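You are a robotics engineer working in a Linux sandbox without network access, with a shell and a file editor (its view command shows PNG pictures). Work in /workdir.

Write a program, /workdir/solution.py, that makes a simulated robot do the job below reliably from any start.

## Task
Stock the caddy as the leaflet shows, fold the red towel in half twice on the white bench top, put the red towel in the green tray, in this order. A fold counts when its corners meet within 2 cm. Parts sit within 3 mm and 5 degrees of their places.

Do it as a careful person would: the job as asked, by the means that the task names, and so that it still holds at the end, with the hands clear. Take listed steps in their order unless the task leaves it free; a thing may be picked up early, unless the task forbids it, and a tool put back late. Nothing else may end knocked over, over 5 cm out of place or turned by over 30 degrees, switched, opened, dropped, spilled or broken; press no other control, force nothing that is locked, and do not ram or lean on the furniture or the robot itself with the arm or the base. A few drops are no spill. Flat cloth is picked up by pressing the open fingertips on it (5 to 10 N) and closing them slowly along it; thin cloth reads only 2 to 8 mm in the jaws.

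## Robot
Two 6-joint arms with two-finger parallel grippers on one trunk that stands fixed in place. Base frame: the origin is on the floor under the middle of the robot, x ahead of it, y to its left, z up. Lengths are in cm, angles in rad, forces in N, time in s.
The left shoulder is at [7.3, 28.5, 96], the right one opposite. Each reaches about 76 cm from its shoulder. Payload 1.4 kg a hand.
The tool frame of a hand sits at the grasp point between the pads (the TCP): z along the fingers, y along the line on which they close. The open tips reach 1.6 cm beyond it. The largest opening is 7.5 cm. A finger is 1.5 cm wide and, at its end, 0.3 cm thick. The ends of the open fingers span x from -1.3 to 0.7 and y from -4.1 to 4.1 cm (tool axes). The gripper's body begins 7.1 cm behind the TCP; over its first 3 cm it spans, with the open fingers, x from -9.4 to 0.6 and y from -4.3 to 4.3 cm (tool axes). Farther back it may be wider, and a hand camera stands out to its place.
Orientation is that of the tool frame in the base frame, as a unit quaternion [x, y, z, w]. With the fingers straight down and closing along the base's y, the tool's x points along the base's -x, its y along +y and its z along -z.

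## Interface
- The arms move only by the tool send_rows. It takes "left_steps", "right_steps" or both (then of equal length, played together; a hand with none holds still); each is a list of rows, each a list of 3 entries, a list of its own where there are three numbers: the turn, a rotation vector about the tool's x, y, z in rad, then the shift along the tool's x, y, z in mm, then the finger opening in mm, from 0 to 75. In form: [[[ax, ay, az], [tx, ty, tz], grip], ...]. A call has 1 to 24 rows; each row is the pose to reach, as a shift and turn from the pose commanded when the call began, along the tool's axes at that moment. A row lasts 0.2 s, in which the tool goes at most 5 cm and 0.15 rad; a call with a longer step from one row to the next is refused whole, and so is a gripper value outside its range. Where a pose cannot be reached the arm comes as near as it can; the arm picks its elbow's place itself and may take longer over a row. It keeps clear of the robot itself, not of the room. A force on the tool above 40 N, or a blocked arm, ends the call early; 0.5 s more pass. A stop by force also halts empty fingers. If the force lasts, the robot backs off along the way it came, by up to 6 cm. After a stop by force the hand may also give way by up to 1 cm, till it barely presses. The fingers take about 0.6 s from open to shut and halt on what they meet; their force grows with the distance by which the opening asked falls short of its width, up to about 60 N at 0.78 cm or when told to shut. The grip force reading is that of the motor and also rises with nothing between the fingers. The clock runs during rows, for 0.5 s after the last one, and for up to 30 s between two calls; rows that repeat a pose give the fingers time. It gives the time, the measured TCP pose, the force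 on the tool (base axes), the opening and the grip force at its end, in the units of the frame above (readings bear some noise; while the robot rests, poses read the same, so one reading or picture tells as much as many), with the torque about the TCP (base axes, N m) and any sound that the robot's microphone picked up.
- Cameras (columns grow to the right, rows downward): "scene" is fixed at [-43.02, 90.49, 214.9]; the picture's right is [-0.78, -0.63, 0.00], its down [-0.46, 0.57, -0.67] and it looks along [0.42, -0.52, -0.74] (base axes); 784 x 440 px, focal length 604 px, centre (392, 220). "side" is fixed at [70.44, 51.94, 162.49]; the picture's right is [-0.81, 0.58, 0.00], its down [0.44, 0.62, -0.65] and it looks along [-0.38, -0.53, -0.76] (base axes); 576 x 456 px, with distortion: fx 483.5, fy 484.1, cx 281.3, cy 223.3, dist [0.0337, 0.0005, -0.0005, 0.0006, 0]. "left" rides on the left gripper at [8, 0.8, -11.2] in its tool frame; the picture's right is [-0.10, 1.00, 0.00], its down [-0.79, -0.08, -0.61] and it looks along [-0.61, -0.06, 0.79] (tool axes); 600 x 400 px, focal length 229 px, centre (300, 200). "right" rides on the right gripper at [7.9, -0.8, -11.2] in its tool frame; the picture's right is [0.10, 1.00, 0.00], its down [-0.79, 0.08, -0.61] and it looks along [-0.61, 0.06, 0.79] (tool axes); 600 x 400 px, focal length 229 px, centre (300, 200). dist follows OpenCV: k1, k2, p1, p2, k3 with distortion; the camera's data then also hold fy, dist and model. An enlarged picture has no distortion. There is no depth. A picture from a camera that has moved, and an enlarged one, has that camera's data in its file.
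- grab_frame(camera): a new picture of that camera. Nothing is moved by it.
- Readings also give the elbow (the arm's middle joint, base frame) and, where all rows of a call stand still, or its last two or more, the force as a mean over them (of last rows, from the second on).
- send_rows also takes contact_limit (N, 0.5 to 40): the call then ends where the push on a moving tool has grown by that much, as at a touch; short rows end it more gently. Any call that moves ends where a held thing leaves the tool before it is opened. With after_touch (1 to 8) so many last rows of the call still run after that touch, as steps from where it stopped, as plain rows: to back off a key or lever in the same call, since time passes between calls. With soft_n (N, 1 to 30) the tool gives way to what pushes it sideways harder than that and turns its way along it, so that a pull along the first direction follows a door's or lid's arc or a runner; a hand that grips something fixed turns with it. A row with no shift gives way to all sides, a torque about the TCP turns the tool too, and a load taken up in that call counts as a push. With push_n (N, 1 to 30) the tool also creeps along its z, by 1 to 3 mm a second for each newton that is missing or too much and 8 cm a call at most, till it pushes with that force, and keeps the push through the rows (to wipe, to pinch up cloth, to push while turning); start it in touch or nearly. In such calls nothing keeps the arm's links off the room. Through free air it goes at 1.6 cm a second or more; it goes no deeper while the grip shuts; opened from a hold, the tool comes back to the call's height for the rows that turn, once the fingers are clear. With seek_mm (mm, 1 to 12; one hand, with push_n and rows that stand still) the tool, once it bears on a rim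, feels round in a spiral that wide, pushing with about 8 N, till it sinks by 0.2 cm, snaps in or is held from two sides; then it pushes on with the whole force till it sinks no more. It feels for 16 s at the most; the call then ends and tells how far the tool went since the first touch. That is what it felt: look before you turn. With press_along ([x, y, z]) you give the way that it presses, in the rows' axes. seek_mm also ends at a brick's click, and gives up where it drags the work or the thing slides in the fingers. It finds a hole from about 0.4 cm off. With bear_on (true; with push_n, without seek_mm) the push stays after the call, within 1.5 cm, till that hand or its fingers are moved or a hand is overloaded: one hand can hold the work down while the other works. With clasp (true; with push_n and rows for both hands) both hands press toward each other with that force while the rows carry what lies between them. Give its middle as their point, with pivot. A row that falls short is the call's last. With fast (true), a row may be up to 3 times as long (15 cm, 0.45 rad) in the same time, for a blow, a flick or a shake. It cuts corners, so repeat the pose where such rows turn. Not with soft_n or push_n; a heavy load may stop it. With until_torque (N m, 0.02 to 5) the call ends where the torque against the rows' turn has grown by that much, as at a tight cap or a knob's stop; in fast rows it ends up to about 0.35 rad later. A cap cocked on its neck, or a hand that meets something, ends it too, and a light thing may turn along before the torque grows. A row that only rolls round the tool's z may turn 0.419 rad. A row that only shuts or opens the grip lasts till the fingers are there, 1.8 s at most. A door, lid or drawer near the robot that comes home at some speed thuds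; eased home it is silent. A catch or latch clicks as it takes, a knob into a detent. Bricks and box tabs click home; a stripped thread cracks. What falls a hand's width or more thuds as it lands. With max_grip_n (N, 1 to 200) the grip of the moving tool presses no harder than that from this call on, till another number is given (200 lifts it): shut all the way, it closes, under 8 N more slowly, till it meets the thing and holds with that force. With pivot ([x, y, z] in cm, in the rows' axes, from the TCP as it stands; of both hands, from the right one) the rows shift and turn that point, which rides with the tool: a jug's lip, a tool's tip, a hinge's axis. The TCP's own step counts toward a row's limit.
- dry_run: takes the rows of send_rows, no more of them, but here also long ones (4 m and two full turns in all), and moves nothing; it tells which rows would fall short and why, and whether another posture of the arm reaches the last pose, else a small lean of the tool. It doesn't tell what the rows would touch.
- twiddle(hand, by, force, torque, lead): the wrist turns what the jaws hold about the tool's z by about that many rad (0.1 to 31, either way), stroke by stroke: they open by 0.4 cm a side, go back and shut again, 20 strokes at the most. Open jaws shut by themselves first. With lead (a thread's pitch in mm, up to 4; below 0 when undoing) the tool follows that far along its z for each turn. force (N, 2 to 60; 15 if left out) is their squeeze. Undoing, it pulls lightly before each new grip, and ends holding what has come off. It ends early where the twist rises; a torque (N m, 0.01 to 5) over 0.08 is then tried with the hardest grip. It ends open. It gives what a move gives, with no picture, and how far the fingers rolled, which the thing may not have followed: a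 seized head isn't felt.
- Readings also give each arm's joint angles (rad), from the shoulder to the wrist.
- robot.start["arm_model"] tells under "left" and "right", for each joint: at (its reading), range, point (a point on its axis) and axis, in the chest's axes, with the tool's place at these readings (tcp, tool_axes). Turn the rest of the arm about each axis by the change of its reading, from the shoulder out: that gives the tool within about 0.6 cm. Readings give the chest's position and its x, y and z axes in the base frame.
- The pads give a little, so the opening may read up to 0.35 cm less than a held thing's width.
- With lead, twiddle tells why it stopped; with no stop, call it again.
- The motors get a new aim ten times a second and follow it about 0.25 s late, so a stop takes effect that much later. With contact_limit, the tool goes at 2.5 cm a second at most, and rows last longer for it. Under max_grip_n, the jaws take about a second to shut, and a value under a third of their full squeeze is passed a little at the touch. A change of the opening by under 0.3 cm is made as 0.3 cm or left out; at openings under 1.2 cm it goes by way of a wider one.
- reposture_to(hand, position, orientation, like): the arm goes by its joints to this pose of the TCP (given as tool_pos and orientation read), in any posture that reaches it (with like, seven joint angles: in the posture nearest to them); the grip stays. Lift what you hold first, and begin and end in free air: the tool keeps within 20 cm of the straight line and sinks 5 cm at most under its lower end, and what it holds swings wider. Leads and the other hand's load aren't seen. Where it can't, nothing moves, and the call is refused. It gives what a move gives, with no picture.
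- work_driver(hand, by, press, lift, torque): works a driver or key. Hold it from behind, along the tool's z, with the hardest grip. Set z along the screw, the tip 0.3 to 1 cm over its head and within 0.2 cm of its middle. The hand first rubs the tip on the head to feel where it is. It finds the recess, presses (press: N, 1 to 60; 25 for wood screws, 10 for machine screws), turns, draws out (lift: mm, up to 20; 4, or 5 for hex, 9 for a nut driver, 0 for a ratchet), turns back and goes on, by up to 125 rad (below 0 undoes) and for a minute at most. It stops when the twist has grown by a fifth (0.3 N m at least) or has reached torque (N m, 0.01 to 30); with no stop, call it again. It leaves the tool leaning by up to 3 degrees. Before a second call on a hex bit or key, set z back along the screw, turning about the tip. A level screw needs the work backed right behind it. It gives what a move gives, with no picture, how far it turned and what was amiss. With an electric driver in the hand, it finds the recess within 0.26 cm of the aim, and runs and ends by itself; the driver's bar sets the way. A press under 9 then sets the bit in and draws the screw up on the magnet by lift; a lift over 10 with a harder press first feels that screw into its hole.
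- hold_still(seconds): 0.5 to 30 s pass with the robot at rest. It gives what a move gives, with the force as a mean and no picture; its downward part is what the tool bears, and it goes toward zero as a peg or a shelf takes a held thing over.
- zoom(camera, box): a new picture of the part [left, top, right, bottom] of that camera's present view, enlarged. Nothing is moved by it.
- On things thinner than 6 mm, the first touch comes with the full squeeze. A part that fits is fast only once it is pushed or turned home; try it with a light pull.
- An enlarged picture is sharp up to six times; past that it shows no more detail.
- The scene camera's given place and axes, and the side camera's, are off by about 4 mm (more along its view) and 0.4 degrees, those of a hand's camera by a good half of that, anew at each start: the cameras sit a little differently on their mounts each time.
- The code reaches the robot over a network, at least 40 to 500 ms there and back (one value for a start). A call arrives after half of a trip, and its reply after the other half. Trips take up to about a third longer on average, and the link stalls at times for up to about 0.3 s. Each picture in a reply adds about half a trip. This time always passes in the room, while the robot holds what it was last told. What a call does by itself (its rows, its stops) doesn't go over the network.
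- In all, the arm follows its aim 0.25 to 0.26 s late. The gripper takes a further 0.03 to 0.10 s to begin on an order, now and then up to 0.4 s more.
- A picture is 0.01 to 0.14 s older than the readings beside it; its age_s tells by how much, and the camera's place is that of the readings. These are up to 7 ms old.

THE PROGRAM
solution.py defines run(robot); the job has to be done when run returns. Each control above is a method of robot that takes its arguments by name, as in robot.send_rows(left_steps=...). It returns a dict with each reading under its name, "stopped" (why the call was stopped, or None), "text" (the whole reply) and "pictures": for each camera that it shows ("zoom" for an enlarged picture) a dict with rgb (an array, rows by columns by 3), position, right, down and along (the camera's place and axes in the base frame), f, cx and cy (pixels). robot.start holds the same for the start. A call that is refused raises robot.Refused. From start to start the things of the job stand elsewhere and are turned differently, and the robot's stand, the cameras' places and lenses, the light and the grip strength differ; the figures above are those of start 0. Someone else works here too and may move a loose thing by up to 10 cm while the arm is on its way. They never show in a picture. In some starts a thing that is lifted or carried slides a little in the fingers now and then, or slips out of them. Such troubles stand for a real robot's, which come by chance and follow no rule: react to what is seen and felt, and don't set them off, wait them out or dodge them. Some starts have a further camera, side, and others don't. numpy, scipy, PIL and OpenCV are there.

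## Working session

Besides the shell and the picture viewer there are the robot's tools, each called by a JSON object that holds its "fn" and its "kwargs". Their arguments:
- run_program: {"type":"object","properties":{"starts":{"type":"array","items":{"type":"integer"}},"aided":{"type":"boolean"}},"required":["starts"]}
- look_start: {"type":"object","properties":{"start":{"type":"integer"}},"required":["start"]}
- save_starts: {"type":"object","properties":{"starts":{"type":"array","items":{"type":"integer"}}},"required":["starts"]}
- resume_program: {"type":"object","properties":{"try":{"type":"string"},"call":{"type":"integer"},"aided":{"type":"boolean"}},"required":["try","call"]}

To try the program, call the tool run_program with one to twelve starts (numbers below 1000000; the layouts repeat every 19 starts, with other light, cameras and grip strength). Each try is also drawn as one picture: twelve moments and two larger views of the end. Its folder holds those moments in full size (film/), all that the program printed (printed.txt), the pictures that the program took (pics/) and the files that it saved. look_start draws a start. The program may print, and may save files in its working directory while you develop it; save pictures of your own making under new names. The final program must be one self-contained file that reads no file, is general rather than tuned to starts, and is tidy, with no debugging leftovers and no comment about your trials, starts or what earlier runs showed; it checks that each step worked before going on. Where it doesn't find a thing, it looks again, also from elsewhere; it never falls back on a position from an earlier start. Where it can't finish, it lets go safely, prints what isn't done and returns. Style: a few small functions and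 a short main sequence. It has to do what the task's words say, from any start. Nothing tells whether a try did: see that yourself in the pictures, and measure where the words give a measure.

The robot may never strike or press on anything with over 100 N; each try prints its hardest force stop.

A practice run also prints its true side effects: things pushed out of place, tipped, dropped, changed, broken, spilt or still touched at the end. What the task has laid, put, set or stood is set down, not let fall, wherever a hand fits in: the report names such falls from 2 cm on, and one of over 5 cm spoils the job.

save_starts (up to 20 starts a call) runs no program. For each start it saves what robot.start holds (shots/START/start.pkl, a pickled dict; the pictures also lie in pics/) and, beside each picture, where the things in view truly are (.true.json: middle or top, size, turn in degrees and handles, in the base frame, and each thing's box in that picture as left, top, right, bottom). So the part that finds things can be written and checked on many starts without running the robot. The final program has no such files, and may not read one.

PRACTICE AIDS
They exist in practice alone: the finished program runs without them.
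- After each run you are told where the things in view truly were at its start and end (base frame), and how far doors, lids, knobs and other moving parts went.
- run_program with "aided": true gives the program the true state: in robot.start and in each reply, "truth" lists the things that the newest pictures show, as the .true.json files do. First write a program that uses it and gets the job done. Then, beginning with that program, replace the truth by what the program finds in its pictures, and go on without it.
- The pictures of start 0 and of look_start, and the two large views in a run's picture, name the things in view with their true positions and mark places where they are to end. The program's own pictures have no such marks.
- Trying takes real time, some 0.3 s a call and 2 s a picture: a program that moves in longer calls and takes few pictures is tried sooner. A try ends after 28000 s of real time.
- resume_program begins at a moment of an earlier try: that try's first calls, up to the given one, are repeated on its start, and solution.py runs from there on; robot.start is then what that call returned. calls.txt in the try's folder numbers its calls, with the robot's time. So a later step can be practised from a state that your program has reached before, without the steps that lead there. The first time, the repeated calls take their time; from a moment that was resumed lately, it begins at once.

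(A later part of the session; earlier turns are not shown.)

```bash
cd /workdir; cat src/a_geometry.py src/c_rig.py
```

```text
"""Stock the caddy as the leaflet shows, fold the red towel twice and lay it in the green tray.

Lengths are in cm, in the base frame. A pose is a 4x4 matrix.
"""
import cv2
import numpy as np
from numpy.linalg import inv, norm
from scipy import ndimage, optimize
from scipy.spatial.transform import Rotation

BENCH = 74.0
UP = np.array([0.0, 0.0, 1.0])
SIDE = {"left": 1, "right": -1}


class Failed(Exception):
    """A step could not be done."""


# ---------------------------------------------------------------- geometry

def pose(place=(0, 0, 0), turn=(0, 0, 0)):
    """A pose from a place and a rotation vector or matrix."""
    T = np.eye(4)
    T[:3, 3] = place
    T[:3, :3] = turn if np.ndim(turn) == 2 else cv2.Rodrigues(np.array(turn, float))[0]
    return T


def twist(T):
    """The rotation vector and the shift of a pose."""
    return np.r_[Rotation.from_matrix(T[:3, :3]).as_rotvec(), T[:3, 3]]


def nudged(T, step):
    return T @ pose(step[3:], step[:3])


def shifted(T, by):
    return pose(by) @ T


def turned(T, turn, pivot):
    """The pose turned about a point by a rotation vector in base axes."""
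    return pose(pivot, turn) @ shifted(T, np.negative(pivot))


def raised(T, z):
    return shifted(T, UP * (z - T[2, 3]))


def angle_between(A, B):
    return np.degrees(norm(twist(inv(A) @ B)[:3]))


def apart(A, B, lever=12):
    """How far two poses are from each other, a turn counting as the way that the end of a lever goes."""
    return norm(twist(inv(A) @ B) * np.repeat([lever, 1], 3))


def apply(T, points):
    return np.asarray(points, float) @ T[:3, :3].T + T[:3, 3]


def unit(v):
    return v / (norm(v, axis=-1, keepdims=True) + 1e-9)


def heading(v):
    return np.degrees(np.arctan2(v[1], v[0]))


def ray(angle):
    return np.stack([np.cos(np.radians(angle)), np.sin(np.radians(angle))], -1)


def standing(xy, yaw=0.0, z=BENCH):
    return pose([xy[0], xy[1], z], UP * np.radians(yaw))


def tool(place, yaw=0.0, tilt=0.0, lean=0.0):
    """A tool pose: fingers down, camera looking along yaw, tips swung forward by tilt and sideways by lean."""
    R = Rotation.from_euler("ZYX", [yaw, -tilt, lean], degrees=True).as_matrix()
    return pose(place, R @ np.diag([-1.0, 1.0, -1.0]))


def grid(*axes):
    return np.stack(np.meshgrid(*axes, indexing="ij"), -1)


# ---------------------------------------------------------------- arm model

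SHOULDER, UPPER, FORE, WRIST, TCP = 2.0, 26.4, (24.5, 6.0), 7.4, (4.4, 0.0, 16.63)
JOINT_LOW = np.array([-2.5, -1.45, 0.6, -1.48, 0.15, -1.97])
JOINT_HIGH = np.array([2.5, 2.0, 2.8, 1.48, 3.0, 1.97])
FOOT = {hand: pose((6, 30 * side, 96)) for hand, side in SIDE.items()}


def forward(q):
    """The tool's pose from the arm's foot, for joints swing, shoulder, elbow, pitch, side and roll."""
    T = pose(turn=(0, 0, q[0])) @ pose((SHOULDER, 0, 0), (0, q[1], 0))
    T = T @ pose((0, 0, UPPER), (0, q[2] - np.pi / 2, 0)) @ pose((FORE[0], 0, FORE[1]), (0, q[3], 0))
    T = T @ pose((WRIST, 0, 0), (0, 0, q[4] - np.pi / 2)) @ pose(turn=(0, np.pi / 2, 0))
    return T @ pose(turn=(0, 0, q[5])) @ pose(TCP)


def inverse(T):
    """The joints for a tool pose from the arm's foot; beyond its reach the elbow is straight."""
    x, z = T[:3, 0], T[:3, 2]
    wrist = apply(T, np.negative(TCP))
    swing = np.arctan2(wrist[1], wrist[0])
    out = np.array([np.cos(swing), np.sin(swing), 0])
    pitch = np.arctan2(-z[2], z @ out)
    side = np.arcsin(np.clip(z[1] * out[0] - z[0] * out[1], -1, 1))
    far = np.hypot(*wrist[:2]) - SHOULDER - WRIST * np.cos(pitch)
    high = wrist[2] + WRIST * np.sin(pitch)
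    fore = np.hypot(*FORE)
    bend = np.arccos(np.clip((far ** 2 + high ** 2 - UPPER ** 2 - fore ** 2) / (2 * UPPER * fore), -1, 1))
    shoulder = np.arctan2(far, high) - np.arctan2(fore * np.sin(bend), UPPER + fore * np.cos(bend))
    elbow = bend + np.arctan2(FORE[1], FORE[0])
    under = -np.sin(pitch) * out - np.cos(pitch) * UP
    roll = np.arctan2(np.linalg.det([x, z, under]), x @ under)
    return np.array([swing, shoulder, elbow, pitch - shoulder - elbow + np.pi / 2, np.pi / 2 + side, roll])


def joints(hand, T):
    return inverse(inv(FOOT[hand]) @ T)


def reachable(hand, T, slack=0.0):
    q = joints(hand, T)
    return bool((q > JOINT_LOW - slack).all() and (q < JOINT_HIGH + slack).all())


def within_reach(hand, T, most=70, pivot=None, slacks=(0.0, 0.08)):
    """The pose with the fingers swung away from the arm's foot, or toward it, just far enough to reach it."""
    axis = np.cross(unit((T[:3, 3] - FOOT[hand][:3, 3]) * [1, 1, 0]), UP)
    for slack in slacks:
        for angle in np.radians(sorted(np.arange(-(most // 3) * 1.5, most + 1, 1.5), key=abs)):
            swung = turned(T, angle * axis, T[:3, 3] if pivot is None else pivot)
            if reachable(hand, swung, slack):
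                return swung
    raise Failed(f"{T[:3, 3].round()} is out of the {hand} hand's reach")


def finger_points(opening, side):
    z = np.arange(1.6, -6.3, -0.65)
    front = np.interp(-z, [-1.6, 3.1, 4.9], [-0.7, -4.6, -9.2])
    thick = np.interp(-z, [-1.6, 6.2], [0.35, 2.9])
    return np.array([(x, side * (opening / 2 + t), at) for at, f, full in zip(z, front, thick)
                     for x in np.linspace(f, 0.6, int(2.6 - f / 1.2)) for t in (0, full)])


def hand_points(hand, opening):
    """Points over the fingers, the palm and the camera, in the tool's frame."""
    palm = grid(np.linspace(-9.4, 0.6, 9), np.linspace(-4.3, 4.3, 9), [-6.2, -9.5]).reshape(-1, 3)
    camera = grid([6.3, 8, 9.7], np.array([-1.4, 0, 1.4]) + 0.8 * SIDE[hand], [-9.5, -11.2, -12.9]).reshape(-1, 3)
    stalk = grid(np.arange(1, 7), [0], [-11.5]).reshape(-1, 3)
    return np.concatenate([finger_points(opening, -1), finger_points(opening, 1), palm, camera, stalk])


# ---------------------------------------------------------------- the robot

# What the pictures have to show: each arm's joint offsets, foot and camera mount; the fixed cameras' places;
# the play that differs from one picture to the next; and the caddy's place and turn.
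SPREAD = {"left": [0.015, 0.015, 0.015, 0.04, 0.03, 0.05] + [0.008] * 3 + [0.4] * 3 + [0.004] * 3 + [0.2] * 3,
          "scene": [0.007] * 3 + [0.4, 0.4, 0.8], "play": [0.003] * 3 + [0.07] * 3, "caddy": [5.0, 5.0, 10.0]}
SPREAD.update(right=SPREAD["left"], side=SPREAD["scene"])
ENDS = np.cumsum([len(v) for v in SPREAD.values()])
PART = {name: slice(end - len(SPREAD[name]), end) for name, end in zip(SPREAD, ENDS)}


class Calibration:
    """A Kalman filter for the gap between the readings and the truth, fed with pictures of the caddy."""

    def __init__(self, mounts):
        self.mounts = mounts
        self.errors = np.zeros(ENDS[-1])
        self.doubt = np.diag(np.concatenate(list(SPREAD.values())) ** 2)

    def reset(self, part, value=0.0):
        self.errors[PART[part]] = value
        self.doubt[PART[part]] = self.doubt[:, PART[part]] = 0
        self.doubt[PART[part], PART[part]] = np.diag(np.square(SPREAD[part]))

    def true_tool(self, hand, read, errors=None):
        e = (self.errors if errors is None else errors)[PART[hand]]
        q = joints(hand, read)
        return nudged(FOOT[hand], e[6:12]) @ forward(q + e[:6]) @ inv(FOOT[hand] @ forward(q)) @ read

    def read_tool(self, hand, true):
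        read = true
        for _ in range(3):
            read = read @ inv(self.true_tool(hand, read)) @ true
        return read

    def camera(self, name, read, errors=None):
        e = self.errors if errors is None else errors
        if name in SIDE:
            read = self.true_tool(name, read @ inv(self.mounts[name]), e) @ self.mounts[name]
        return nudged(read, e[PART[name]][-6:] + e[PART["play"]])

    def caddy(self, errors=None):
        x, y, yaw = (self.errors if errors is None else errors)[PART["caddy"]]
        return standing((x, y), yaw, BENCH + CADDY[2])

    def learn(self, view, guess=None, nudge=0.0):
        """Fit the pockets' rims, which may have been nudged, and learn from it. Returns the share of edges that fit."""
        def seen(errors):
            return inv(self.camera(view.camera, view.read, errors)) @ self.caddy(errors)

        self.reset("play")
        self.doubt[PART["caddy"], PART["caddy"]] += np.diag(np.square([nudge, nudge, 3 * nudge]))
        view.T, before = self.camera(view.camera, view.read), seen(self.errors)
        H = np.stack([twist(inv(before) @ seen(self.errors + d)) / 1e-4 for d in 1e-4 * np.eye(ENDS[-1])], 1)
        prior = H @ self.doubt @ H.T
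        x, left, share = fit_outline(view, rims_outline(POCKETS), self.caddy(), prior, 0.45, guess)
        if share > 0.3:
            gain = self.doubt @ H.T @ inv(prior)
            self.errors += gain @ x
            self.doubt -= gain @ (prior - left) @ gain.T
            view.T = self.caddy() @ inv(nudged(before, x))
            self.reset("play")
        return share


class Rig(Calibration):
    """The robot, moved and read in true poses."""

    def __init__(self, robot):
        self.robot, self.now, self.lenses = robot, robot.start, robot.start["pictures"]
        super().__init__({hand: inv(self.read(hand)) @ camera_pose(self.lenses[hand]) for hand in SIDE})
        self.opening = {hand: 7.5 for hand in SIDE}
        self.whites = {}

    def read(self, hand):
        return pose(self.now[hand + "_tool_pos"], Rotation.from_quat(self.now[hand + "_orientation"]).as_matrix())

    def at(self, hand):
        return self.true_tool(hand, self.read(hand))

    def width(self, hand):
        return self.now[hand + "_width"]

    def holds(self, hand):
        return self.opening[hand] == 0 and self.width(hand) > 0.13

    def send(self, paths, openings=None, **options):
        """Play each hand's poses, the first being where it is. Returns why it stopped, if it did.

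        Rows count from the last command, so whatever the arm hangs behind that is made up for on the way.
        """
        rows = {}
        for hand, path in paths.items():
            grips = [self.opening[hand]] * len(path) if openings is None else openings
            rows[hand + "_steps"] = [row(twist(inv(path[0]) @ T), grip) for T, grip in zip(path[1:], grips)]
            self.opening[hand] = grips[-1]
        self.now = self.robot.send_rows(**rows, **options)
        return self.now["stopped"]

    def route(self, goals, speed, by_joints):
        """Each hand's poses row by row, and for each row how many of the goals are behind it."""
        paths, passed = {hand: [self.read(hand)] for hand in goals}, [0]
        for k, targets in enumerate(zip(*goals.values())):
            legs = {hand: leg(hand, paths[hand][-1], self.read_tool(hand, T), by_joints) for hand, T in zip(goals, targets)}
            steps = np.array([twist(inv(at(t)) @ at(t + 0.1)) for at in legs.values() for t in np.arange(10) / 10])
            count = int(10 * max(norm(steps[:, :3], axis=1).max() / 0.13, norm(steps[:, 3:], axis=1).max() * 5 / speed))
            for hand, at in legs.items():
                paths[hand] += [at(t) for t in np.linspace(0, 1, count + 2)[1:]]
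            passed += [k] * count + [k + 1]
        return {hand: path[:25] for hand, path in paths.items()}, passed[:25]

    def move(self, goals, speed=18.0, by_joints=False):
        """Take the hands through their true poses together, in straight lines or joint by joint. Returns what stopped them."""
        laden = [hand for hand in goals if self.holds(hand)]
        for _ in range(20):
            paths, passed = self.route(goals, speed, by_joints)
            stopped = self.send(paths)
            misses = np.max([[apart(self.read(hand), T) for T in path] for hand, path in paths.items()], 0)
            if not all(map(self.holds, laden)):
                return "the held thing has slipped out"
            if stopped and "left the tool" not in stopped:
                return stopped
            if not stopped and misses[-1] > 4:
                break
            goals = {hand: poses[passed[misses.argmin() if stopped else -1]:] for hand, poses in goals.items()}
            if not any(goals.values()):
                return None
        return "the way is blocked"

    def would_meet(self, goals):
        """Whether the arms would be in each other's way at these true poses."""
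        steps = {hand: twist(inv(self.read(hand)) @ self.read_tool(hand, T)) for hand, T in goals.items()}
        rows = {hand + "_steps": [row(step, self.opening[hand])] for hand, step in steps.items()}
        return "other arm" in self.robot.dry_run(**rows)["text"]

    def grip(self, hands, openings, **options):
        return self.send({hand: [np.eye(4)] * (len(openings) + 1) for hand in hands}, openings, **options)

    def picture(self, camera, points):
        lens = self.lenses[camera]
        size = np.array(lens["rgb"].shape[1::-1])
        if points is None and camera in SIDE:
            return self.robot.grab_frame(camera=camera)["pictures"][camera]
        box = [0, 0, *(size - 1)]
        if points is not None:
            read = self.read(camera) @ self.mounts[camera] if camera in SIDE else camera_pose(lens)
            p = apply(inv(self.camera(camera, read)), points).reshape(-1, 3)
            uv = np.clip([lens["cx"], lens["cy"]] + lens["f"] * p[:, :2] / np.maximum(p[:, 2:], 0.5), 0, size)
            half = size / 2 * np.clip((np.ptp(uv, axis=0) / size).max() * 1.1, 0.2, 0.99)
            middle = np.clip((uv.min(0) + uv.max(0)) / 2, half + 0.5, size - half - 0.5)
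            box = [*(middle - half), *(middle + half)]
        return self.robot.zoom(camera=camera, box=[float(v) for v in box])["pictures"]["zoom"]

    def look(self, camera, points=None):
        """A picture from a camera that is at rest, enlarged round the points if any are given."""
        if camera in SIDE and joints(camera, self.read(camera))[2] < 0.9:
            self.now = self.robot.hold_still(seconds=2)
        for _ in range(4):
            picture = self.picture(camera, points)
            if camera not in SIDE or apart(self.read(camera) @ self.mounts[camera], camera_pose(picture), 25) < 0.2:
                break
            self.now = self.robot.hold_still(seconds=1)
        return self.view(camera, picture)

    def view(self, camera, picture):
        view = View(camera, picture, self.camera(camera, camera_pose(picture)), self.whites.get(camera))
        self.whites[camera] = view.white
        if camera in SIDE:
            view.hide_hand(inv(self.mounts[camera]), self.width(camera))
        return view


def row(step, opening):
    return [step[:3].tolist(), (10 * step[3:]).tolist(), 10 * float(opening)]


def leg(hand, start, end, by_joints):
    """The way from one pose to another, as a function of its share done."""
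    if not by_joints:
        step = twist(inv(start) @ end)
        return lambda t: nudged(start, t * step)
    a, b = joints(hand, start), joints(hand, end)
    return lambda t: FOOT[hand] @ forward(a + t * (b - a))
```

```bash
cd /workdir; cat src/h_patch.py src/i_cloth.py src/j_towel.py
```

```text
# ---------------------------------------------------------------- seeing the towel and the tray

LONG, SHORT = 41.7, 29.2


class Patch:
    """The outline, on a level over the bench, of the largest thing that has a colour. Near views count most."""

    def __init__(self, views, colour, level, middle, span=36):
        axis, shares, weights = np.linspace(-span, span, 601), [], []
        plan = grid(middle[0] + axis, middle[1] + axis, [BENCH + level])[:, :, 0]
        for view in views:
            uv = view.project(plan)
            shares.append(cv2.morphologyEx(view.sample(view.like(colour), uv), cv2.MORPH_CLOSE, np.ones((5, 5))))
            inside = np.clip(cv2.distanceTransform(np.uint8(view.clear(uv)), cv2.DIST_L2, 3) / 25 - 0.1, 0, 1)
            weights.append(inside ** 2 * (40 / norm(plan - view.T[:3, 3], axis=2)) ** 8)
        seen = np.sum(weights, 0)
        contours, _ = cv2.findContours(np.uint8(np.sum(np.multiply(shares, weights), 0) > 0.5 * seen), cv2.RETR_EXTERNAL, cv2.CHAIN_APPROX_NONE)
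        j, i = max(contours, key=cv2.contourArea, default=np.zeros((1, 1, 2), int))[:, 0].T
        self.outline = plan[i, j, :2].astype(np.float32)
        self.area = cv2.contourArea(self.outline)
        if self.area < 25:
            raise Failed(f"the {colour} is not to be seen")
        self.whole = not ndimage.maximum_filter(seen < 0.02, 9, mode="constant", cval=True)[i, j].any()
        middle, size, yaw = cv2.minAreaRect(self.outline)
        self.middle, self.size = np.array(middle), np.array(sorted(size))
        self.yaw = (yaw + 90 * (size[1] > size[0]) + 90) % 180 - 90

    def measures(self, sides, slack):
        """Whether it is a rectangle with about these sides."""
        return bool((abs(self.size - sorted(sides)) < slack).all() and self.area > 0.86 * self.size.prod())

    def along(self, corner, way, distance):
        """The outline's point at a distance from a corner, most nearly in a direction."""
        off = self.outline - corner
        return self.outline[(unit(off) @ way - abs(norm(off, axis=1) - distance)).argmax()]

    def far_corner(self, side, ahead=1.0):
        """The corner away from the robot on the left or right, and the directions of its edges: back, and inward."""
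        tip = self.outline[(self.outline @ (ahead, side)).argmax()]
        back, inward = (unit(self.along(tip, way, 11) - self.along(tip, way, 1.5)) for way in ((-1, 0), (0, -side)))
        return tip, back, inward

    def near_corners(self):
        """The ends of the side that faces the robot, for each hand."""
        if self.area > 0.7 * LONG * SHORT:
            return {hand: self.outline[(self.outline @ (-1, side)).argmax()] for hand, side in SIDE.items()}
        ring = cv2.approxPolyDP(cv2.convexHull(self.outline), 0.5, True)[:, 0]
        k = (np.roll(ring, 1, 0) - ring)[:, 1].argmax()
        return {"left": ring[k - 1], "right": ring[k]}

    def other_corners(self):
        """The corners, other than the near pair, that are most likely the ends of a long side, for each hand."""
        ring = cv2.approxPolyDP(cv2.convexHull(self.outline[self.outline[:, 0] < 64]), 1.2, True)[:, 0]
        sharp = 1 + (unit(np.roll(ring, 1, 0) - ring) * unit(np.roll(ring, -1, 0) - ring)).sum(1)
        near = np.array(list(self.near_corners().values()))

        def promise(i, j):
            length, tried = norm(ring[i] - ring[j]), norm(ring[[i, j]] - near) < 5
            return length * (length < LONG + 2) - 30 * tried + 6 * min(sharp[i], sharp[j], 1) + np.random.normal(0, 1.5)

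        pairs = [(i, j) for i in range(len(ring)) for j in range(len(ring)) if ring[i, 1] > ring[j, 1]]
        return dict(zip(SIDE, ring[list(max(pairs, key=lambda pair: promise(*pair)))]))


def bench_views(rig, hands):
    views = [rig.look(hand) for hand in hands]
    for view in views:
        hide_stock(rig, view, POCKETS)
    return views


def see_towel(rig, hand, level, middle):
    return Patch(bench_views(rig, [hand]), "towel", level, middle)


def overlook(rig, middle, hands):
    """Bring the hands' cameras over a place and park the other hand."""
    targets = {hand: np.r_[middle + (-4, 11 * SIDE[hand] * (len(hands) - 1)), BENCH] for hand in hands}
    rig.opening.update(left=7.5, right=7.5)
    travel(rig, {hand: viewpoint(hand, targets[hand], -0.4 * bearing(hand, targets[hand]), 8, 103) if hand in hands
                 else parked(hand) for hand in SIDE})


def search(rig, colour, level, hands, places):
    """Look for a patch at these places in turn, and go on looking round it until all of it has been seen."""
    for middle in places:
        views = []
        try:
            for aside in ((0, 0), (6, 0), (-5, 0), (0, 7), (0, -7)):
                overlook(rig, np.clip(np.add(middle, aside), (28, -25), (62, 60)), hands)
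                views += bench_views(rig, hands)
                patch = Patch(views, colour, level, middle)
                middle = patch.middle
                if patch.whole:
                    break
            if patch.area > 150:
                return patch
        except Failed:
            continue
    raise Failed(f"the {colour} is not to be seen")


def find_towel(rig, middle):
    return search(rig, "towel", 0.5, SIDE, [middle, (35, 15), (55, -10), (55, 25)])


def find_tray(rig):
    return search(rig, "tray", 3.5, ["left"], [(45, 40), (35, 55), (58, 25), (35, 15)])


def bench_edge(rig, y):
    """How far ahead the bench begins: at a straight border with the bare top behind it, or else under the robot's plate."""
    overlook(rig, np.array([32, y]), SIDE)
    xs, borders = np.arange(20, 46, 0.2), []
    for view in map(rig.look, SIDE):
        uv = view.project(grid(xs, y + np.arange(-24, 25), [BENCH])[:, :, 0])
        tones, seen = view.sample(view.tones, uv), ndimage.minimum_filter1d(view.clear(uv), 13, 0)
        step = np.minimum(norm(ndimage.gaussian_filter1d(tones, 1.5, 0, order=1), axis=2), 0.04)
        borders.append(((step * seen)[:-6] * (norm(tones[6:], axis=2) < 0.4)).mean(1))
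    border = np.max(borders, 0)
    return xs[border.argmax() * (border.max() > 0.012)]


# ---------------------------------------------------------------- handling cloth

def jaws(hand, xy, lift, yaw, lean=0.0, most=60):
    """The tool pose with the fingertips over a place, as upright as reach and the robot's body allow; None if there is none."""
    tip = np.array([*xy[:2], BENCH + lift])
    for tilt in sorted(range(-16, most + 1, 2), key=lambda tilt: abs(tilt - 4)):
        T = tool((0, 0, 0), yaw, tilt, lean)
        T = shifted(T, tip + UP * 0.6 * abs(np.sin(np.radians(tilt))) - apply(T, (0, 0, 1.6)))
        if reachable(hand, T) and min(gap(apply(T, hand_points(hand, 4)), *box).min() for box in (PLATE, POST[hand])) > 2.5:
            return T
    return None


def fingertips(hand, xy, lift, yaw, lean=0.0):
    """The same, with the yaw giving way toward the arm's own direction where it must."""
    toward = (bearing(hand, xy) - yaw + 180) % 360 - 180
    for share in np.arange(0, 1.01, 0.1):
        T = jaws(hand, xy, lift, yaw + share * toward, lean * (1 - share), 70 if abs(toward) * (1 - share) < 35 else 40)
        if T is not None:
            return T
    for turn in (20, -20, 40, -40, 60, -60):
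        T = jaws(hand, xy, lift, yaw + turn)
        if T is not None:
            return T
    raise Failed(f"{np.round(xy)} is out of the {hand} hand's reach")


def tips(rig, hand):
    return apply(rig.at(hand), (0, 0, 1.6))


def at_spots(spots, lift):
    """The tool poses over each hand's spot, which is a place, a yaw and a lean."""
    return {hand: fingertips(hand, xy, lift, yaw, lean) for hand, (xy, yaw, lean) in spots.items()}


def carry(rig, stages, speed):
    """Take the hands through their poses stage by stage."""
    stopped = rig.move({hand: [stage[hand] for stage in stages] for hand in stages[0]}, speed)
    if stopped:
        raise Failed(stopped)


def hover(rig, spots, opening):
    """Bring each hand's open fingers over its spot."""
    rig.opening.update(dict.fromkeys(spots, opening))
    travel(rig, at_spots(spots, 19))
    carry(rig, [at_spots(spots, 6)], 15)


def press(rig, poses, depth):
    """Come down on the bench at these poses; the arms are soft, so aiming below it presses lightly."""
    for up in (2.0, -depth):
        rig.move({hand: [shifted(T, UP * up)] for hand, T in poses.items()}, 7)


def gather(rig, poses, depth, drift=(0, 0, 0)):
    """Press the fingertips on the cloth and close them slowly, the hands drifting so far for each cm of closing."""
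    press(rig, poses, depth)
    for _ in range(4):
        start = max(map(rig.width, poses))
        openings = [*np.arange(start - 0.5, 0.9, -0.5), 0]
        path = [pose(np.multiply(drift, start - max(width, 0.8))) for width in [start] + openings]
        if not rig.send({hand: [way @ rig.read(hand) for way in path] for hand in poses}, openings, max_grip_n=200):
            break
        rig.move({hand: [shifted(raised(rig.at(hand), T[2, 3]), -UP * depth)] for hand, T in poses.items()}, 7)
    rig.grip(poses, [0])


def pinch(rig, spots, depth=1.8):
    """Pinch up the cloth at each hand's spot and lift it a little."""
    gather(rig, at_spots(spots, 0), depth)
    rig.move({hand: [shifted(rig.at(hand), UP * (depth + 2.5))] for hand in spots}, 7)
    if not all(map(rig.holds, spots)):
        raise Failed("the fingers hold no cloth")


def let_go(rig, hands, opening=3.0, back=(0, 0)):
    rig.grip(hands, list(np.linspace(0, opening, 4)[1:]))
    rig.move({hand: [within_reach(hand, shifted(rig.at(hand), [*back, 4]))] for hand in hands}, 6)
    rise(rig, hands)


def holding(hand, xy, lift, yaw, lean=0.0, spare=0.0):
    """A tool pose for carrying cloth, with the fingertips over a place and some reach to spare."""
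    out = np.r_[spare * ray(bearing(hand, xy)), 0]
    tip, T = np.array([*xy[:2], BENCH + lift]) + out, tool((0, 0, 0), yaw, 4, lean)
    try:
        return shifted(within_reach(hand, shifted(T, tip - apply(T, (0, 0, 1.6))), pivot=tip), -out)
    except Failed:
        return fingertips(hand, xy, lift, yaw, lean)


def side_by_side(rig, spots):
    """The two hands' spots, with the yaws turned apart just enough to leave room between the hands; None if there is none."""
    across = unit(spots["left"][0] - spots["right"][0])
    common = heading(across) - 90
    for share in np.arange(1, -0.25, -0.15):
        new = {hand: (xy, common + share * ((yaw - common + 180) % 360 - 180), 0) for hand, (xy, yaw, _) in spots.items()}
        if not rig.would_meet({hand: shifted(T, [*(-1.2 * SIDE[hand] * across), 0]) for hand, T in at_spots(new, 3).items()}):
            return new
    return None


def astride(hand, edge, inward, lean, opening, depth, lift):
    """The tool pose that leans toward an edge of cloth, with its lower fingertip that deep under the edge."""
    across = np.r_[inward * np.cos(np.radians(lean)), np.sin(np.radians(lean))]
    middle = np.r_[edge + inward * depth, lift] + across * (opening / 2 + 0.3)
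    return fingertips(hand, middle[:2], middle[2], heading(inward) + 90 * SIDE[hand], -SIDE[hand] * lean)


def nip(rig, hand, edge, inward, lean, opening):
    """Pin the cloth with one finger and sweep its edge up against that with the other, so that the layers keep their places."""
    gather(rig, {hand: astride(hand, edge, inward, lean, opening, -1, 0)}, 1.6,
           np.r_[inward * np.cos(np.radians(lean)), -0.6 * np.sin(np.radians(lean))] / 2)


def unhand(rig, hand, outward):
    """Let go of an edge that has been laid down, leaving the finger on the cloth's side where it is."""
    T = rig.read(hand)
    across = T[:3, 1] * np.sign(T[:2, 1] @ outward)
    way = np.r_[across[:2], abs(across[2])] / 2
    rig.send({hand: [shifted(T, way * w) for w in (0, 0.3, 1.2, 2.2, 2.2)]}, [1.3, 2.2, 3.2, 3.2])
    rig.move({hand: [within_reach(hand, shifted(rig.at(hand), [*(outward * far), up])) for far, up in ((2, 0.8), (4, 1.2), (5, 5))]}, 6)
    rise(rig, [hand])


# ---------------------------------------------------------------- folding the towel

GRIP_IN = 5.0
LEAN = [30]


class Site:
    """The free part of the bench: how near the robot a thing may lie, and where the caddy and the tray leave room."""

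    def __init__(self, rig):
        self.right = caddy_bounds(rig)[:, 1].max()
        self.tray = find_tray(rig)
        self.left = min(self.tray.outline[:, 1].min(), self.right + 52)
        self.y = (self.left + self.right) / 2
        self.near = max(bench_edge(rig, self.y) + 3.5, 24)
        self.handled = False


def abreast(x, y, lift, width, yaw, lean=0.0):
    """Both hands' poses for carrying cloth between them."""
    return {hand: holding(hand, (x, y + side * width / 2), lift, -side * yaw, side * lean) for hand, side in SIDE.items()}


def span(rig):
    return norm(tips(rig, "left") - tips(rig, "right"))


def take_corners(rig, spots, inward):
    """Pinch the cloth just inside its corner at each hand's spot, after a closer look. Returns the spots then."""
    hover(rig, spots, 3.8)
    closer = {}
    for hand, (xy, yaw, lean) in spots.items():
        off = see_towel(rig, hand, 0.4, xy).outline - xy + 1.2 * inward[hand]
        tip = off[(off @ inward[hand] + 0.4 * norm(off, axis=1)).argmin()]
        if norm(tip) > 4:
            raise Failed("the towel's corner is not where it was")
        closer[hand] = xy + tip, yaw, lean
    pinch(rig, closer)
    return closer


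def take_side(rig, cloth, corners):
    """Pinch two corners. If they lie too close for both hands, draw the right one away and look anew."""
    for _ in range(3):
        inward = {hand: unit(cloth.middle - corner) for hand, corner in corners.items()}
        spots = {hand: (corners[hand] + 1.2 * way, np.clip((heading(way) + 90) % 180 - 90, -50, 50), 0) for hand, way in inward.items()}
        both = side_by_side(rig, spots)
        if both:
            return take_corners(rig, both, inward)
        travel(rig, {"left": parked("left")})
        xy, yaw, _ = take_corners(rig, {"right": spots["right"]}, inward)["right"]
        away = xy + 7 * unit(xy - spots["left"][0])
        carry(rig, [at_spots({"right": (away, yaw, 0)}, lift) for lift in (3, 1)], 6)
        let_go(rig, ["right"])
        cloth = find_towel(rig, cloth.middle)
        corners = cloth.near_corners()
    raise Failed("the hands have no room side by side")


def spread(rig, site, cloth):
    """Lift the towel by two corners, draw it taut and drag it down flat toward the robot."""
    askew = site.handled and cloth.area < 0.7 * LONG * SHORT
    spots = take_side(rig, cloth, cloth.other_corners() if askew else cloth.near_corners())
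    x, across = max(site.near + 9, 35), unit(spots["left"][0] - spots["right"][0])
    width = max(27, span(rig) - 2)
    outward = {hand: SIDE[hand] * across * (width - span(rig)) / 6 for hand in SIDE}
    parted = {hand: (xy + outward[hand], yaw, lean) for hand, (xy, yaw, lean) in spots.items()}
    middle = np.array([max(x - 2, (spots["left"][0] + spots["right"][0])[0] / 2), site.y])
    wide = {hand: (middle + SIDE[hand] * across * width / 2, yaw, 0) for hand, (_, yaw, _) in spots.items()}
    carry(rig, [at_spots(parted, 8), at_spots(wide, 17), abreast(x, site.y, 31, max(33, width), 45)], 11)
    site.handled = True
    while span(rig) < 36:
        width = span(rig)
        carry(rig, [abreast(x, site.y, 31, width + 1.4, 45)], 5)
        if span(rig) < width + 0.7:
            break
    width, far = span(rig) - 0.8, min(site.near + 36, 67)
    end = min(site.near, far - 35)
    way = [(far + 2, 30.5), (far - 4, 26), (end + 20, 20), (end + 10, 9.5), (end + 3.5, 3.5), (end, 2.5), (site.near, 1)]
    carry(rig, [abreast(x, site.y, lift, width, 45) for x, lift in way], 11)
    let_go(rig, SIDE, 3, (-1.5, 0))
    return np.array([site.near + SHORT / 2, site.y])


def lies_flat(cloth):
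    """Whether the towel lies open with its long sides across, and smooth enough beyond its middle to be folded."""
    corners = [cloth.far_corner(side) for side in SIDE.values()]
    square = all(abs(back @ inward) < 0.22 and norm(cloth.along(tip, back, 17) - tip - 17 * back) < 0.9
                 for tip, back, inward in corners)
    return square and abs(norm(corners[0][0] - corners[1][0]) - LONG) < 1.6 and cloth.area > 0.88 * LONG * SHORT


def crease_spot(cloth, hand):
    """The spot just inside the middle of the open towel's short side."""
    tip, back, _ = cloth.far_corner(SIDE[hand])
    middle = cloth.along(tip, back, SHORT / 2 - 0.1)
    inward = SIDE[hand] * np.array([-back[1], back[0]])
    return middle + 1.8 * inward, heading(inward), 0


def fold_open(rig, site, cloth):
    """The first fold: lift the towel by its middle line, so that the halves hang even, and lay it down with the crease near."""
    spots = {hand: crease_spot(cloth, hand) for hand in SIDE}
    hover(rig, spots, 4.5)
    closer = {hand: crease_spot(see_towel(rig, hand, 0.4, spots[hand][0]), hand) for hand in SIDE}
    if max(norm(closer[hand][0] - spots[hand][0]) for hand in SIDE) > 2:
        raise Failed("the towel is not where it was")
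    pinch(rig, closer)
    x, end = (closer["left"][0] + closer["right"][0])[0] / 2, max(site.near + 2, 30.5 + (LEAN[0] - 30) * 0.17)
    y, width = site.left - LONG / 2 - 1.7, LONG - 3.6
    carry(rig, [abreast(x, y, lift, width, 90) for lift in (8, 17)], 8)
    way = [(20, 16, 0), (17, 12, 0), (10, 8, 0.3), (5.5, 4.7, 0.7), (2.5, 3.2, 1), (0, 1.6, 1)]
    carry(rig, [abreast(end + ahead, y, lift, width, 90, lean * LEAN[0]) for ahead, lift, lean in way], 9)
    let_go(rig, SIDE, 4.5, (-4, 0))
    return np.array([end + SHORT / 4, y])


def take_end(rig, hand, cloth, level, lean, opening, least):
    """Nip all layers of the folded towel at its end on the hand's side, near the loose corners."""
    for closer in (False, True):
        tip, back, inward = cloth.far_corner(SIDE[hand])
        edge = cloth.along(tip, back, GRIP_IN)
        if not closer:
            rig.opening[hand] = opening
            travel(rig, {other: astride(hand, edge, inward, lean, opening, -1, 15) if other == hand else parked(other) for other in SIDE})
            cloth = see_towel(rig, hand, level, edge)
    nip(rig, hand, edge, inward, lean, opening)
    if rig.width(hand) < least:
        unhand(rig, hand, -inward)
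        raise Failed("the fingers do not hold all layers")
    return tips(rig, hand)[:2]


def fold_strip(rig, site, cloth):
    """The second fold: draw the strip within the right hand's reach and lay its right end on its left."""
    def over(xy, lift, lean):
        return {"right": holding("right", xy, lift, 0, lean, 3)}

    def target():
        tip, back, inward = see_towel(rig, "right", 1.0, tips(rig, "right")).far_corner(1, 0.3)
        return tip + GRIP_IN * back, inward

    x, y = take_end(rig, "right", cloth, 0.8, 6, 5.8, 0.58)
    carry(rig, [over((x, y + 1), 5, 6), over((x, y + 3), 14, 4), over((x, y - 1), 21, 1), over((x, site.right + 2.5), 24, 0)], 8)
    end, inward = target()
    if abs(end[0] - x) > 5 or inward[1] > -0.9:
        raise Failed("the strip does not lie straight")
    way = [(21, 17, 0), (15, 14.5, -9), (10, 10, -18), (6.5, 6, -27), (4.5, 3.4, -30)]
    carry(rig, [over(end + short * inward, lift, lean) for short, lift, lean in way], 8)
    lay_end(rig, end, inward, target)
    return end + inward * LONG / 4 - (2, 0)


def lay_end(rig, end, inward, target):
    carry(rig, [{"right": holding("right", end + 3.8 * inward, 2.5, 0, -30, 3)}], 4)
    unhand(rig, "right", -inward)


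def fold_towel(rig, site):
    """Do whatever step the towel's shape calls for until it lies folded twice. Returns it as seen then."""
    middle = np.array([site.near + SHORT / 2, site.y])
    for _ in range(10):
        cloth = find_towel(rig, middle)
        if cloth.measures((LONG / 2, SHORT / 2), 3):
            return cloth
        step = fold_strip if cloth.measures((LONG, SHORT / 2), 2.5) else fold_open if lies_flat(cloth) else spread
        try:
            middle = step(rig, site, cloth)
        except Failed:
            middle = cloth.middle
            set_down(rig)
    raise Failed("the towel is not folded")


def set_down(rig):
    """Lower whatever cloth the hands hold to the bench, let go of it and rise."""
    hands = [hand for hand in SIDE if rig.opening[hand] == 0]
    if hands:
        rig.move({hand: [within_reach(hand, shifted(rig.at(hand), UP * (BENCH + 5 - tips(rig, hand)[2]).clip(None, 0)))]
                  for hand in hands}, 10)
        let_go(rig, hands)
    rise(rig, SIDE)


def lay_in_tray(rig, site, cloth):
    """Carry the folded towel by its loose end and lay it along the tray, fold first."""
    def over(xy, lift, yaw, lean):
        return {"left": holding("left", xy, lift, yaw, lean)}

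    tray = find_tray(rig)
    x, y = take_end(rig, "left", cloth, 1.5, 12, 7.0, 0.95)
    carry(rig, [over((x, y - 1), 5, 0, -10), over((x, y - 6), 12, 0, -5), over((x, y - 11), 25, 0, 0)], 8)
    along, aside = ray(tray.yaw), ray(tray.yaw + 90)
    end = tray.middle - 6.3 * along + (SHORT / 4 - GRIP_IN + 0.8) * aside
    way = [(19.5, 24.5, 0), (19, 18.5, 0), (14, 12.6, -8), (7.1, 6.7, -20), (2.5, 3.8, -28), (0, 2.2, -28)]
    stages = [over(end + ahead * along, lift, tray.yaw + 90, lean) for ahead, lift, lean in way]
    carry(rig, [over((tips(rig, "left")[:2] + end + 16 * along) / 2, 26, 45, 0), stages[0]], 12)
    carry(rig, stages[1:], 8)
    rig.grip(["left"], [1.3, 2.2, 3.2])
    rig.move({"left": [within_reach("left", shifted(rig.at("left"), [*(-1.5 * along), 4]))]}, 6)
    overlook(rig, tray.middle, ["left"])
    packet = see_towel(rig, "left", 1.8, tray.middle)
    return packet.measures((LONG / 2, SHORT / 2), 3) and norm(packet.middle - tray.middle) < 4
```

```bash
cd /workdir; cat src/f_plan.py src/g_stock.py
```

```text
# ---------------------------------------------------------------- planning a grasp

PLATE = (pose((4, 0, 0)), (12, 45), 0, 86.0)
POST = {hand: (FOOT[hand], (0, 0), 7.0, 5.0) for hand in SIDE}


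def clearance(rig, T, opening, things):
    """How near the right hand comes to the things, the caddy, the robot's plate and the room behind and beside them."""
    points, caddy = apply(T, hand_points("right", opening)), rig.caddy()
    boxes = [solid for name, at in things.items() for solid in solids(name, at)]
    boxes += [PLATE, POST["right"], (caddy, CADDY[:2], 0, 0)]
    wrist = apply(T, np.negative(TCP))
    arm = np.r_[points, [wrist + [*(12 * ray(bearing("right", wrist))), 0] @ np.diag([T[2, 2] ** 2] * 3)]]
    behind = caddy[0, 3] + 12 + 0.5 * (arm[:, 2] - BENCH) - arm[:, 0]
    beside = arm[:, 1] - (caddy[1, 3] - 33)
    return min(behind.min(), beside.min(), *(gap(points, *box).min() for box in boxes))


def merit(rig, T, opening, things):
    """How good a tool pose is: clear of things first, with an easy wrist second."""
    q = joints("right", T)
    return min(clearance(rig, T, opening, things), 1.5) - 0.06 * q[5] ** 2 - 0.1 * (q[4] - np.pi / 2) ** 2


def best_pose(rig, name, at, hold, opening, things, rise=0.0):
    """The best tool pose for a thing that is at a pose and is held so; a round thing may be turned any way."""
    best = -np.inf, None
    for turn in range(0, 360, 10 if name in STACKS else 180):
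        upright = at @ pose(turn=UP * np.radians(turn)) @ hold
        try:
            above = within_reach("right", shifted(upright, UP * rise), 0 if name in STACKS else 20, at[:3, 3], [0])
            T = within_reach("right", shifted(above, -UP * rise), 0 if name in STACKS else 6, at[:3, 3], [0])
        except Failed:
            continue
        score = merit(rig, T, opening, things) - 0.05 * angle_between(T, upright)
        best = max(best, (score, T), key=lambda option: option[0])
    return best


def grip_on(name, tilt):
    """The tool's pose in a thing's frame. A tall thing is held short, clear of the palm, and lower by a well tilted hand."""
    tall = height(name) > 10
    return tool((0, 0, GRIP_HEIGHT[name] - tall * (tilt > 40)), 90, tilt) @ pose((0, 0, -0.6 * tall))


def plan_grasp(rig, name, things):
    """The tool pose at which to take a thing so that it can also be put in its pocket."""
    others = {other: at for other, at in things.items() if other != name}
    best = -np.inf, None
    for tilt in range(0, 57, 7):
        hold = grip_on(name, tilt)
        take, T = best_pose(rig, name, things[name], hold, thickness(name) + 1.8, others, 3)
        put, _ = best_pose(rig, name, seat(rig, name), hold, thickness(name) + 0.8, others, 5)
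        score = min(take, put) + 0.3 * max(take, put) - 0.01 * abs(tilt - (21 if name in STACKS else 10))
        best = max(best, (score, T), key=lambda option: option[0])
    if best[0] < -1.0:
        raise Failed(f"the hand has no room to take the {name} thing")
    return best[1]


# ---------------------------------------------------------------- stocking the caddy

ASIDES = (None, 0, 0.25, -0.25, None, 0)


class Held:
    """A thing in the right hand. Its pose in the tool's frame is followed by its label, should it slide or swing."""

    def __init__(self, rig, name, at):
        self.rig, self.name, self.width, self.stood = rig, name, rig.width("right"), at
        T = inv(rig.at("right")) @ at
        axis, grip = T[:3, 2 if name in STACKS else 0], apply(T, UP * GRIP_HEIGHT[name])
        squared = unit(axis * ([1, 0, 1] if name in STACKS else [0, 1, 0]))
        self.pose = self.first = shifted(turned(T, np.cross(axis, squared), grip), (0, -grip[1], 0))
        if name in STACKS:
            self.before = rig.look("right", hull(name, self.at(), 1.0))
            radius, _, top, *_ = STACKS[name][0]
            facing = heading(apply(inv(self.at()), self.before.T[:3, 3]))
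            z, angle = np.moveaxis(grid(np.arange(0.3, top, 0.1), facing + np.linspace(-55, 55, 24)), -1, 0)
            self.label = apply(self.first, np.dstack([radius * ray(angle), z]))

    def at(self):
        return self.rig.at("right") @ self.pose

    def pattern(self, view, slip, blur):
        uv = view.project(apply(view.T @ inv(self.rig.mounts["right"]) @ slip, self.label))
        patch = view.sample(view.tones, uv)
        fine = cv2.GaussianBlur(patch, (0, 0), blur) - cv2.GaussianBlur(patch, (0, 0), 3 * blur + 3)
        return unit((np.tanh(6 * fine) * view.clear(uv)[..., None]).ravel())

    def slip(self, view):
        """How the label has moved in the tool's frame since the thing was gripped."""
        down = -self.first[:3, 2]
        ways = np.array([down, np.cross([0, 1, 0], down), [0, 1, 0]])
        before = {blur: self.pattern(self.before, np.eye(4), blur) for blur in (2.0, 0.8)}

        def moved(x):
            return pose(x[1:] @ ways, (0, x[0], 0))

        def cost(x, blur):
            return 0.02 * np.log1p(np.sum((x / [0.1, 0.6, 0.3, 0.1]) ** 2)) - before[blur] @ self.pattern(view, moved(x), blur)

        coarse = sorted(grid(np.arange(-0.45, 0.46, 0.05), np.arange(-0.6, 3, 0.2), [0], [0]).reshape(-1, 4), key=lambda x: cost(x, 2.0))
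        simplex = np.r_[np.zeros((1, 4)), np.diag([0.03, 0.1, 0.1, 0.05])]
        best = min((optimize.minimize(cost, x, 0.8, "Nelder-Mead", options={"initial_simplex": x + simplex, "xatol": 0.004})
                    for x in [np.zeros(4)] + coarse[:5]), key=lambda result: result.fun)
        return moved(best.x * (best.fun < -0.4))

    def measure(self, view):
        """Find it in a picture; if the fingers are at another width, it has slid until its neck or cap caught."""
        guesses = [self.slip(view) @ self.first if self.name in STACKS else self.first]
        if abs(self.rig.width("right") - self.width) > 0.25:
            guesses += [self.first @ pose((0, 0, -down)) for down in np.arange(1, 7, 0.4)]
        prior = np.diag(np.square([0.015, 0.025, 0.015, 0.25, 0.2, 0.25]))
        fits = [fit_outline(view, item_outline(self.name, guess), self.rig.at("right"), prior, 0.4) for guess in guesses]
        guess, (x, _, share) = max(zip(guesses, fits), key=lambda option: option[1][2])
        self.pose = pose(x[3:], x[:3]) @ guess if share > 0.35 else guesses[0]


def stands_near(view, name, T, span):
    """The pose of a thing if it stands within a span of this one, else None."""
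    axis = np.arange(-span, span + 0.1, 0.4)
    fits = fit_standing(view, name, T), search_item([view], name, T[:2, 3] + grid(axis, axis).reshape(-1, 2), 3)
    found, score = max(fits, key=lambda fit: fit[1])
    return found if score > 0.5 else None


def look_again(rig, name, T):
    """Where a thing stands now, seen from a little farther off; None if it is not near its old pose."""
    travel(rig, {"right": viewpoint("right", T[:3, 3], 0, 12, TRAVEL)})
    return stands_near(rig.look("right", hull(name, T, 6)), name, T, 4)


def take(rig, name, things):
    """Grip a thing where it stands. Returns it as held, or None if it was not there."""
    grasp = plan_grasp(rig, name, things)
    above = within_reach("right", raised(grasp, BENCH + height(name) + 3.5))
    rig.opening["right"] = thickness(name) + 1.8
    if travel(rig, {"right": within_reach("right", raised(above, TRAVEL))}) or rig.move({"right": [above]}):
        return None
    found = stands_near(rig.look("right", hull(name, things[name], 2.5)), name, things[name], 1.6)
    if found is None:
        found = look_again(rig, name, things[name])
        if found is None or norm((found - things[name])[:2, 3]) > 1.6:
            return None
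        rig.move({"right": [within_reach("right", raised(above, TRAVEL))]}, by_joints=True)
    turn = 0 if name in STACKS else (heading(found[:, 0]) - heading(things[name][:, 0]) + 90) % 180 - 90
    grasp = shifted(turned(grasp, UP * np.radians(turn), things[name][:3, 3]), (found - things[name])[:3, 3])
    things[name] = found
    for z in (BENCH + height(name) + 2.2, grasp[2, 3] + 1, grasp[2, 3]):
        if rig.move({"right": [within_reach("right", raised(grasp, z))]}, 8):
            return None
    rig.grip(["right"], [0], max_grip_n=40)
    if abs(rig.width("right") - thickness(name)) > 0.5:
        rig.grip(["right"], [thickness(name) + 1.8])
        return None
    return Held(rig, name, found)


def sight(rig, held, filled):
    """Look past the held thing at the caddy and measure both. Tells whether the caddy is where it was."""
    near = apply(seat(rig, held.name, 0), grid([-6, 6], [-6, 6], [0]).reshape(-1, 3))
    for nudge in (0.1, 0.3):
        view = rig.look("right", np.r_[hull(held.name, held.at(), 0.5), near])
        free = view.free.copy()
        view.hide(hull(held.name, held.at(), 0.3))
        hide_stock(rig, view, filled)
        if rig.learn(view, nudge=nudge) > 0.5:
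            view.free = free
            held.measure(view)
            return True
    return False


def over_pocket(rig, held, aim, z):
    """The tool pose, turned about as the aim is, that has the held thing's foot at a height over its pocket's rim."""
    at = seat(rig, held.name, z)
    step = 1 if held.name in STACKS else 180
    options = [at @ pose(turn=UP * np.radians(turn)) @ inv(held.pose) for turn in range(0, 360, step)]
    T = max(options, key=lambda T: np.trace(T[:3, :3].T @ aim[:3, :3]))
    return within_reach("right", T, pivot=at[:3, 3])


def foot(rig, held):
    return apply(inv(seat(rig, held.name, 0)) @ held.at(), (0, 0, 0))


def lower_in(rig, held, aim):
    """Lower the held thing by steps, straight into its pocket."""
    for z in (1.5, 0.9, 0.4, -0.3, -0.7):
        if rig.move({"right": [over_pocket(rig, held, aim, z)]}, 5) or foot(rig, held)[2] < -0.7:
            break


def tip_in(rig, held, aim, aside, others):
    """Dip the thing's near edge into the pocket, draw it back against the pocket's wall and stand it up there."""
    upright, radius = over_pocket(rig, held, aim, 0), POCKETS[held.name][2] or SLOT[1]
    across = unit(upright[:3, 1] * [1, 1, 0])
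    ahead = np.cross(across, UP)
    edge = seat(rig, held.name, 0)[:3, 3] - radius * ahead

    def at(tip, far, side, z):
        return shifted(turned(upright, -tip * across, edge), far * ahead + (aside + side) * across + z * UP)

    tip = min(0.55 / radius, 0.32)
    while tip > 0.1 and (clearance(rig, at(tip, 0, 0, -0.5), held.width, others) < 0 or not reachable("right", at(tip, 0.5, 0, 1.5))):
        tip -= 0.03
    if not any(rig.move({"right": [at(tip, 0.5, 0, z)]}, 5) for z in (1.5, 0.7, 0.1)):
        slide = [at(tip, 0.5 - 1.3 * t, 0.3 * np.sin(4 * np.pi * t), -1.1) for t in np.linspace(0, 1, 13)]
        rig.send({"right": [rig.at("right")] + slide + [at(tip * t, -0.2 - 0.6 * t, 0, -1.3) for t in np.linspace(1, 0, 9)]})


def push_home(rig, held):
    """Push the held thing to the pocket's floor if its foot has entered. Tells whether it is there."""
    left = foot(rig, held)[2] + POCKET_DEPTH
    if left < POCKET_DEPTH - 0.5:
        rig.send({"right": [rig.read("right"), shifted(rig.read("right"), -UP * (left + 0.1))]})
    return foot(rig, held)[2] < 0.9 - POCKET_DEPTH


def approach(rig, held, aim, filled):
    """Bring the held thing close over its pocket. Tells whether the caddy is where it was."""
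    if norm(foot(rig, held)[:2]) > 2:
        pocket = seat(rig, held.name, 0)[:3, 3]
        turn = np.clip(heading(-aim[:, 0]) - bearing("right", pocket), -35, 35)
        travel(rig, {"right": viewpoint("right", pocket - [3, 0, 0], turn, 18, TRAVEL + 2)})
        if not rig.holds("right") or not sight(rig, held, filled):
            return False
        travel(rig, {"right": within_reach("right", raised(over_pocket(rig, held, aim, 0), TRAVEL))})
    rig.move({"right": [over_pocket(rig, held, aim, 2.8)]}, 10)
    rig.move({"right": [over_pocket(rig, held, aim, 2.1)]}, 5)
    return rig.holds("right") and sight(rig, held, filled)


def put_in(rig, held, things, filled):
    """Carry the held thing to its pocket and set it in. Tells whether it went in."""
    name = held.name
    others = {other: T for other, T in things.items() if other != name}
    for aside in ASIDES:
        _, aim = best_pose(rig, name, seat(rig, name), inv(held.pose), thickness(name) + 0.8, others, 5)
        if aim is None or not rig.holds("right"):
            return False
        if not approach(rig, held, aim, filled):
            if rig.holds("right"):
                refind_caddy(rig, things, filled)
            continue
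        if aside is None:
            lower_in(rig, held, aim)
        else:
            tip_in(rig, held, aim, aside, others)
        if push_home(rig, held):
            rig.grip(["right"], [thickness(name) + 1.0] * 2)
            return True
        rig.move({"right": [within_reach("right", shifted(rig.at("right"), UP * 4))]}, 8)
    return False


def refind_caddy(rig, things, filled):
    travel(rig, {"right": parked("right")})
    find_caddy(rig, filled)
    for turn in (30, -20):
        travel(rig, {"right": viewpoint("right", rig.caddy()[:3, 3], turn, 20, 101)})
        learn_from_caddy(rig, "right", filled)
    things.update({name: seat(rig, name) for name in filled})


def is_seated(rig, name):
    """Rise from a pocket and see, from there or from beside it, whether its thing stands in it."""
    T, prior = seat(rig, name), np.diag(np.square([0.05, 0.05, 0.02, 0.3, 0.3, 0.5]))
    rise(rig, ["right"])
    for turn in (None, 30, -30):
        if turn:
            travel(rig, {"right": viewpoint("right", T[:3, 3], turn, 20, TRAVEL + 2)})
        x, _, share = fit_outline(rig.look("right", hull(name, T, 2.0)), item_outline(name), T, prior, 0.5)
        if share > 0.35 and norm(x[3:]) < 0.8 and norm(x[:2]) < 0.12:
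            return True
    return False


def put_back(rig, held):
    """Stand the held thing gently where it was taken."""
    T = held.stood @ inv(held.pose)
    travel(rig, {"right": within_reach("right", raised(T, TRAVEL))})
    for up, speed in ((3, 10), (-0.3, 3)):
        rig.move({"right": [within_reach("right", shifted(T, UP * up), pivot=held.stood[:3, 3])]}, speed)
    rig.grip(["right"], [thickness(held.name) + 1.8] * 2)


def stock(rig, name, things, filled):
    """One try at taking a thing to its pocket. Tells whether it now stands there."""
    held = take(rig, name, things) if name in things else None
    if held is None:
        return False
    try:
        return put_in(rig, held, things, filled) and is_seated(rig, name)
    finally:
        if rig.holds("right"):
            put_back(rig, held)


def stock_caddy(rig, names=POCKETS):
    things, filled = survey(rig, list(POCKETS)), []
    for name in names:
        for _ in range(4):
            if stock(rig, name, things, filled):
                break
            rise(rig, ["right"])
            rig.opening["right"] = 7.5
            things = {**survey(rig, [other for other in POCKETS if other not in filled]),
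                      **{other: things[other] for other in filled}}
        else:
            raise Failed(f"the {name} thing is not in its pocket")
        things[name] = seat(rig, name)
        filled.append(name)
```

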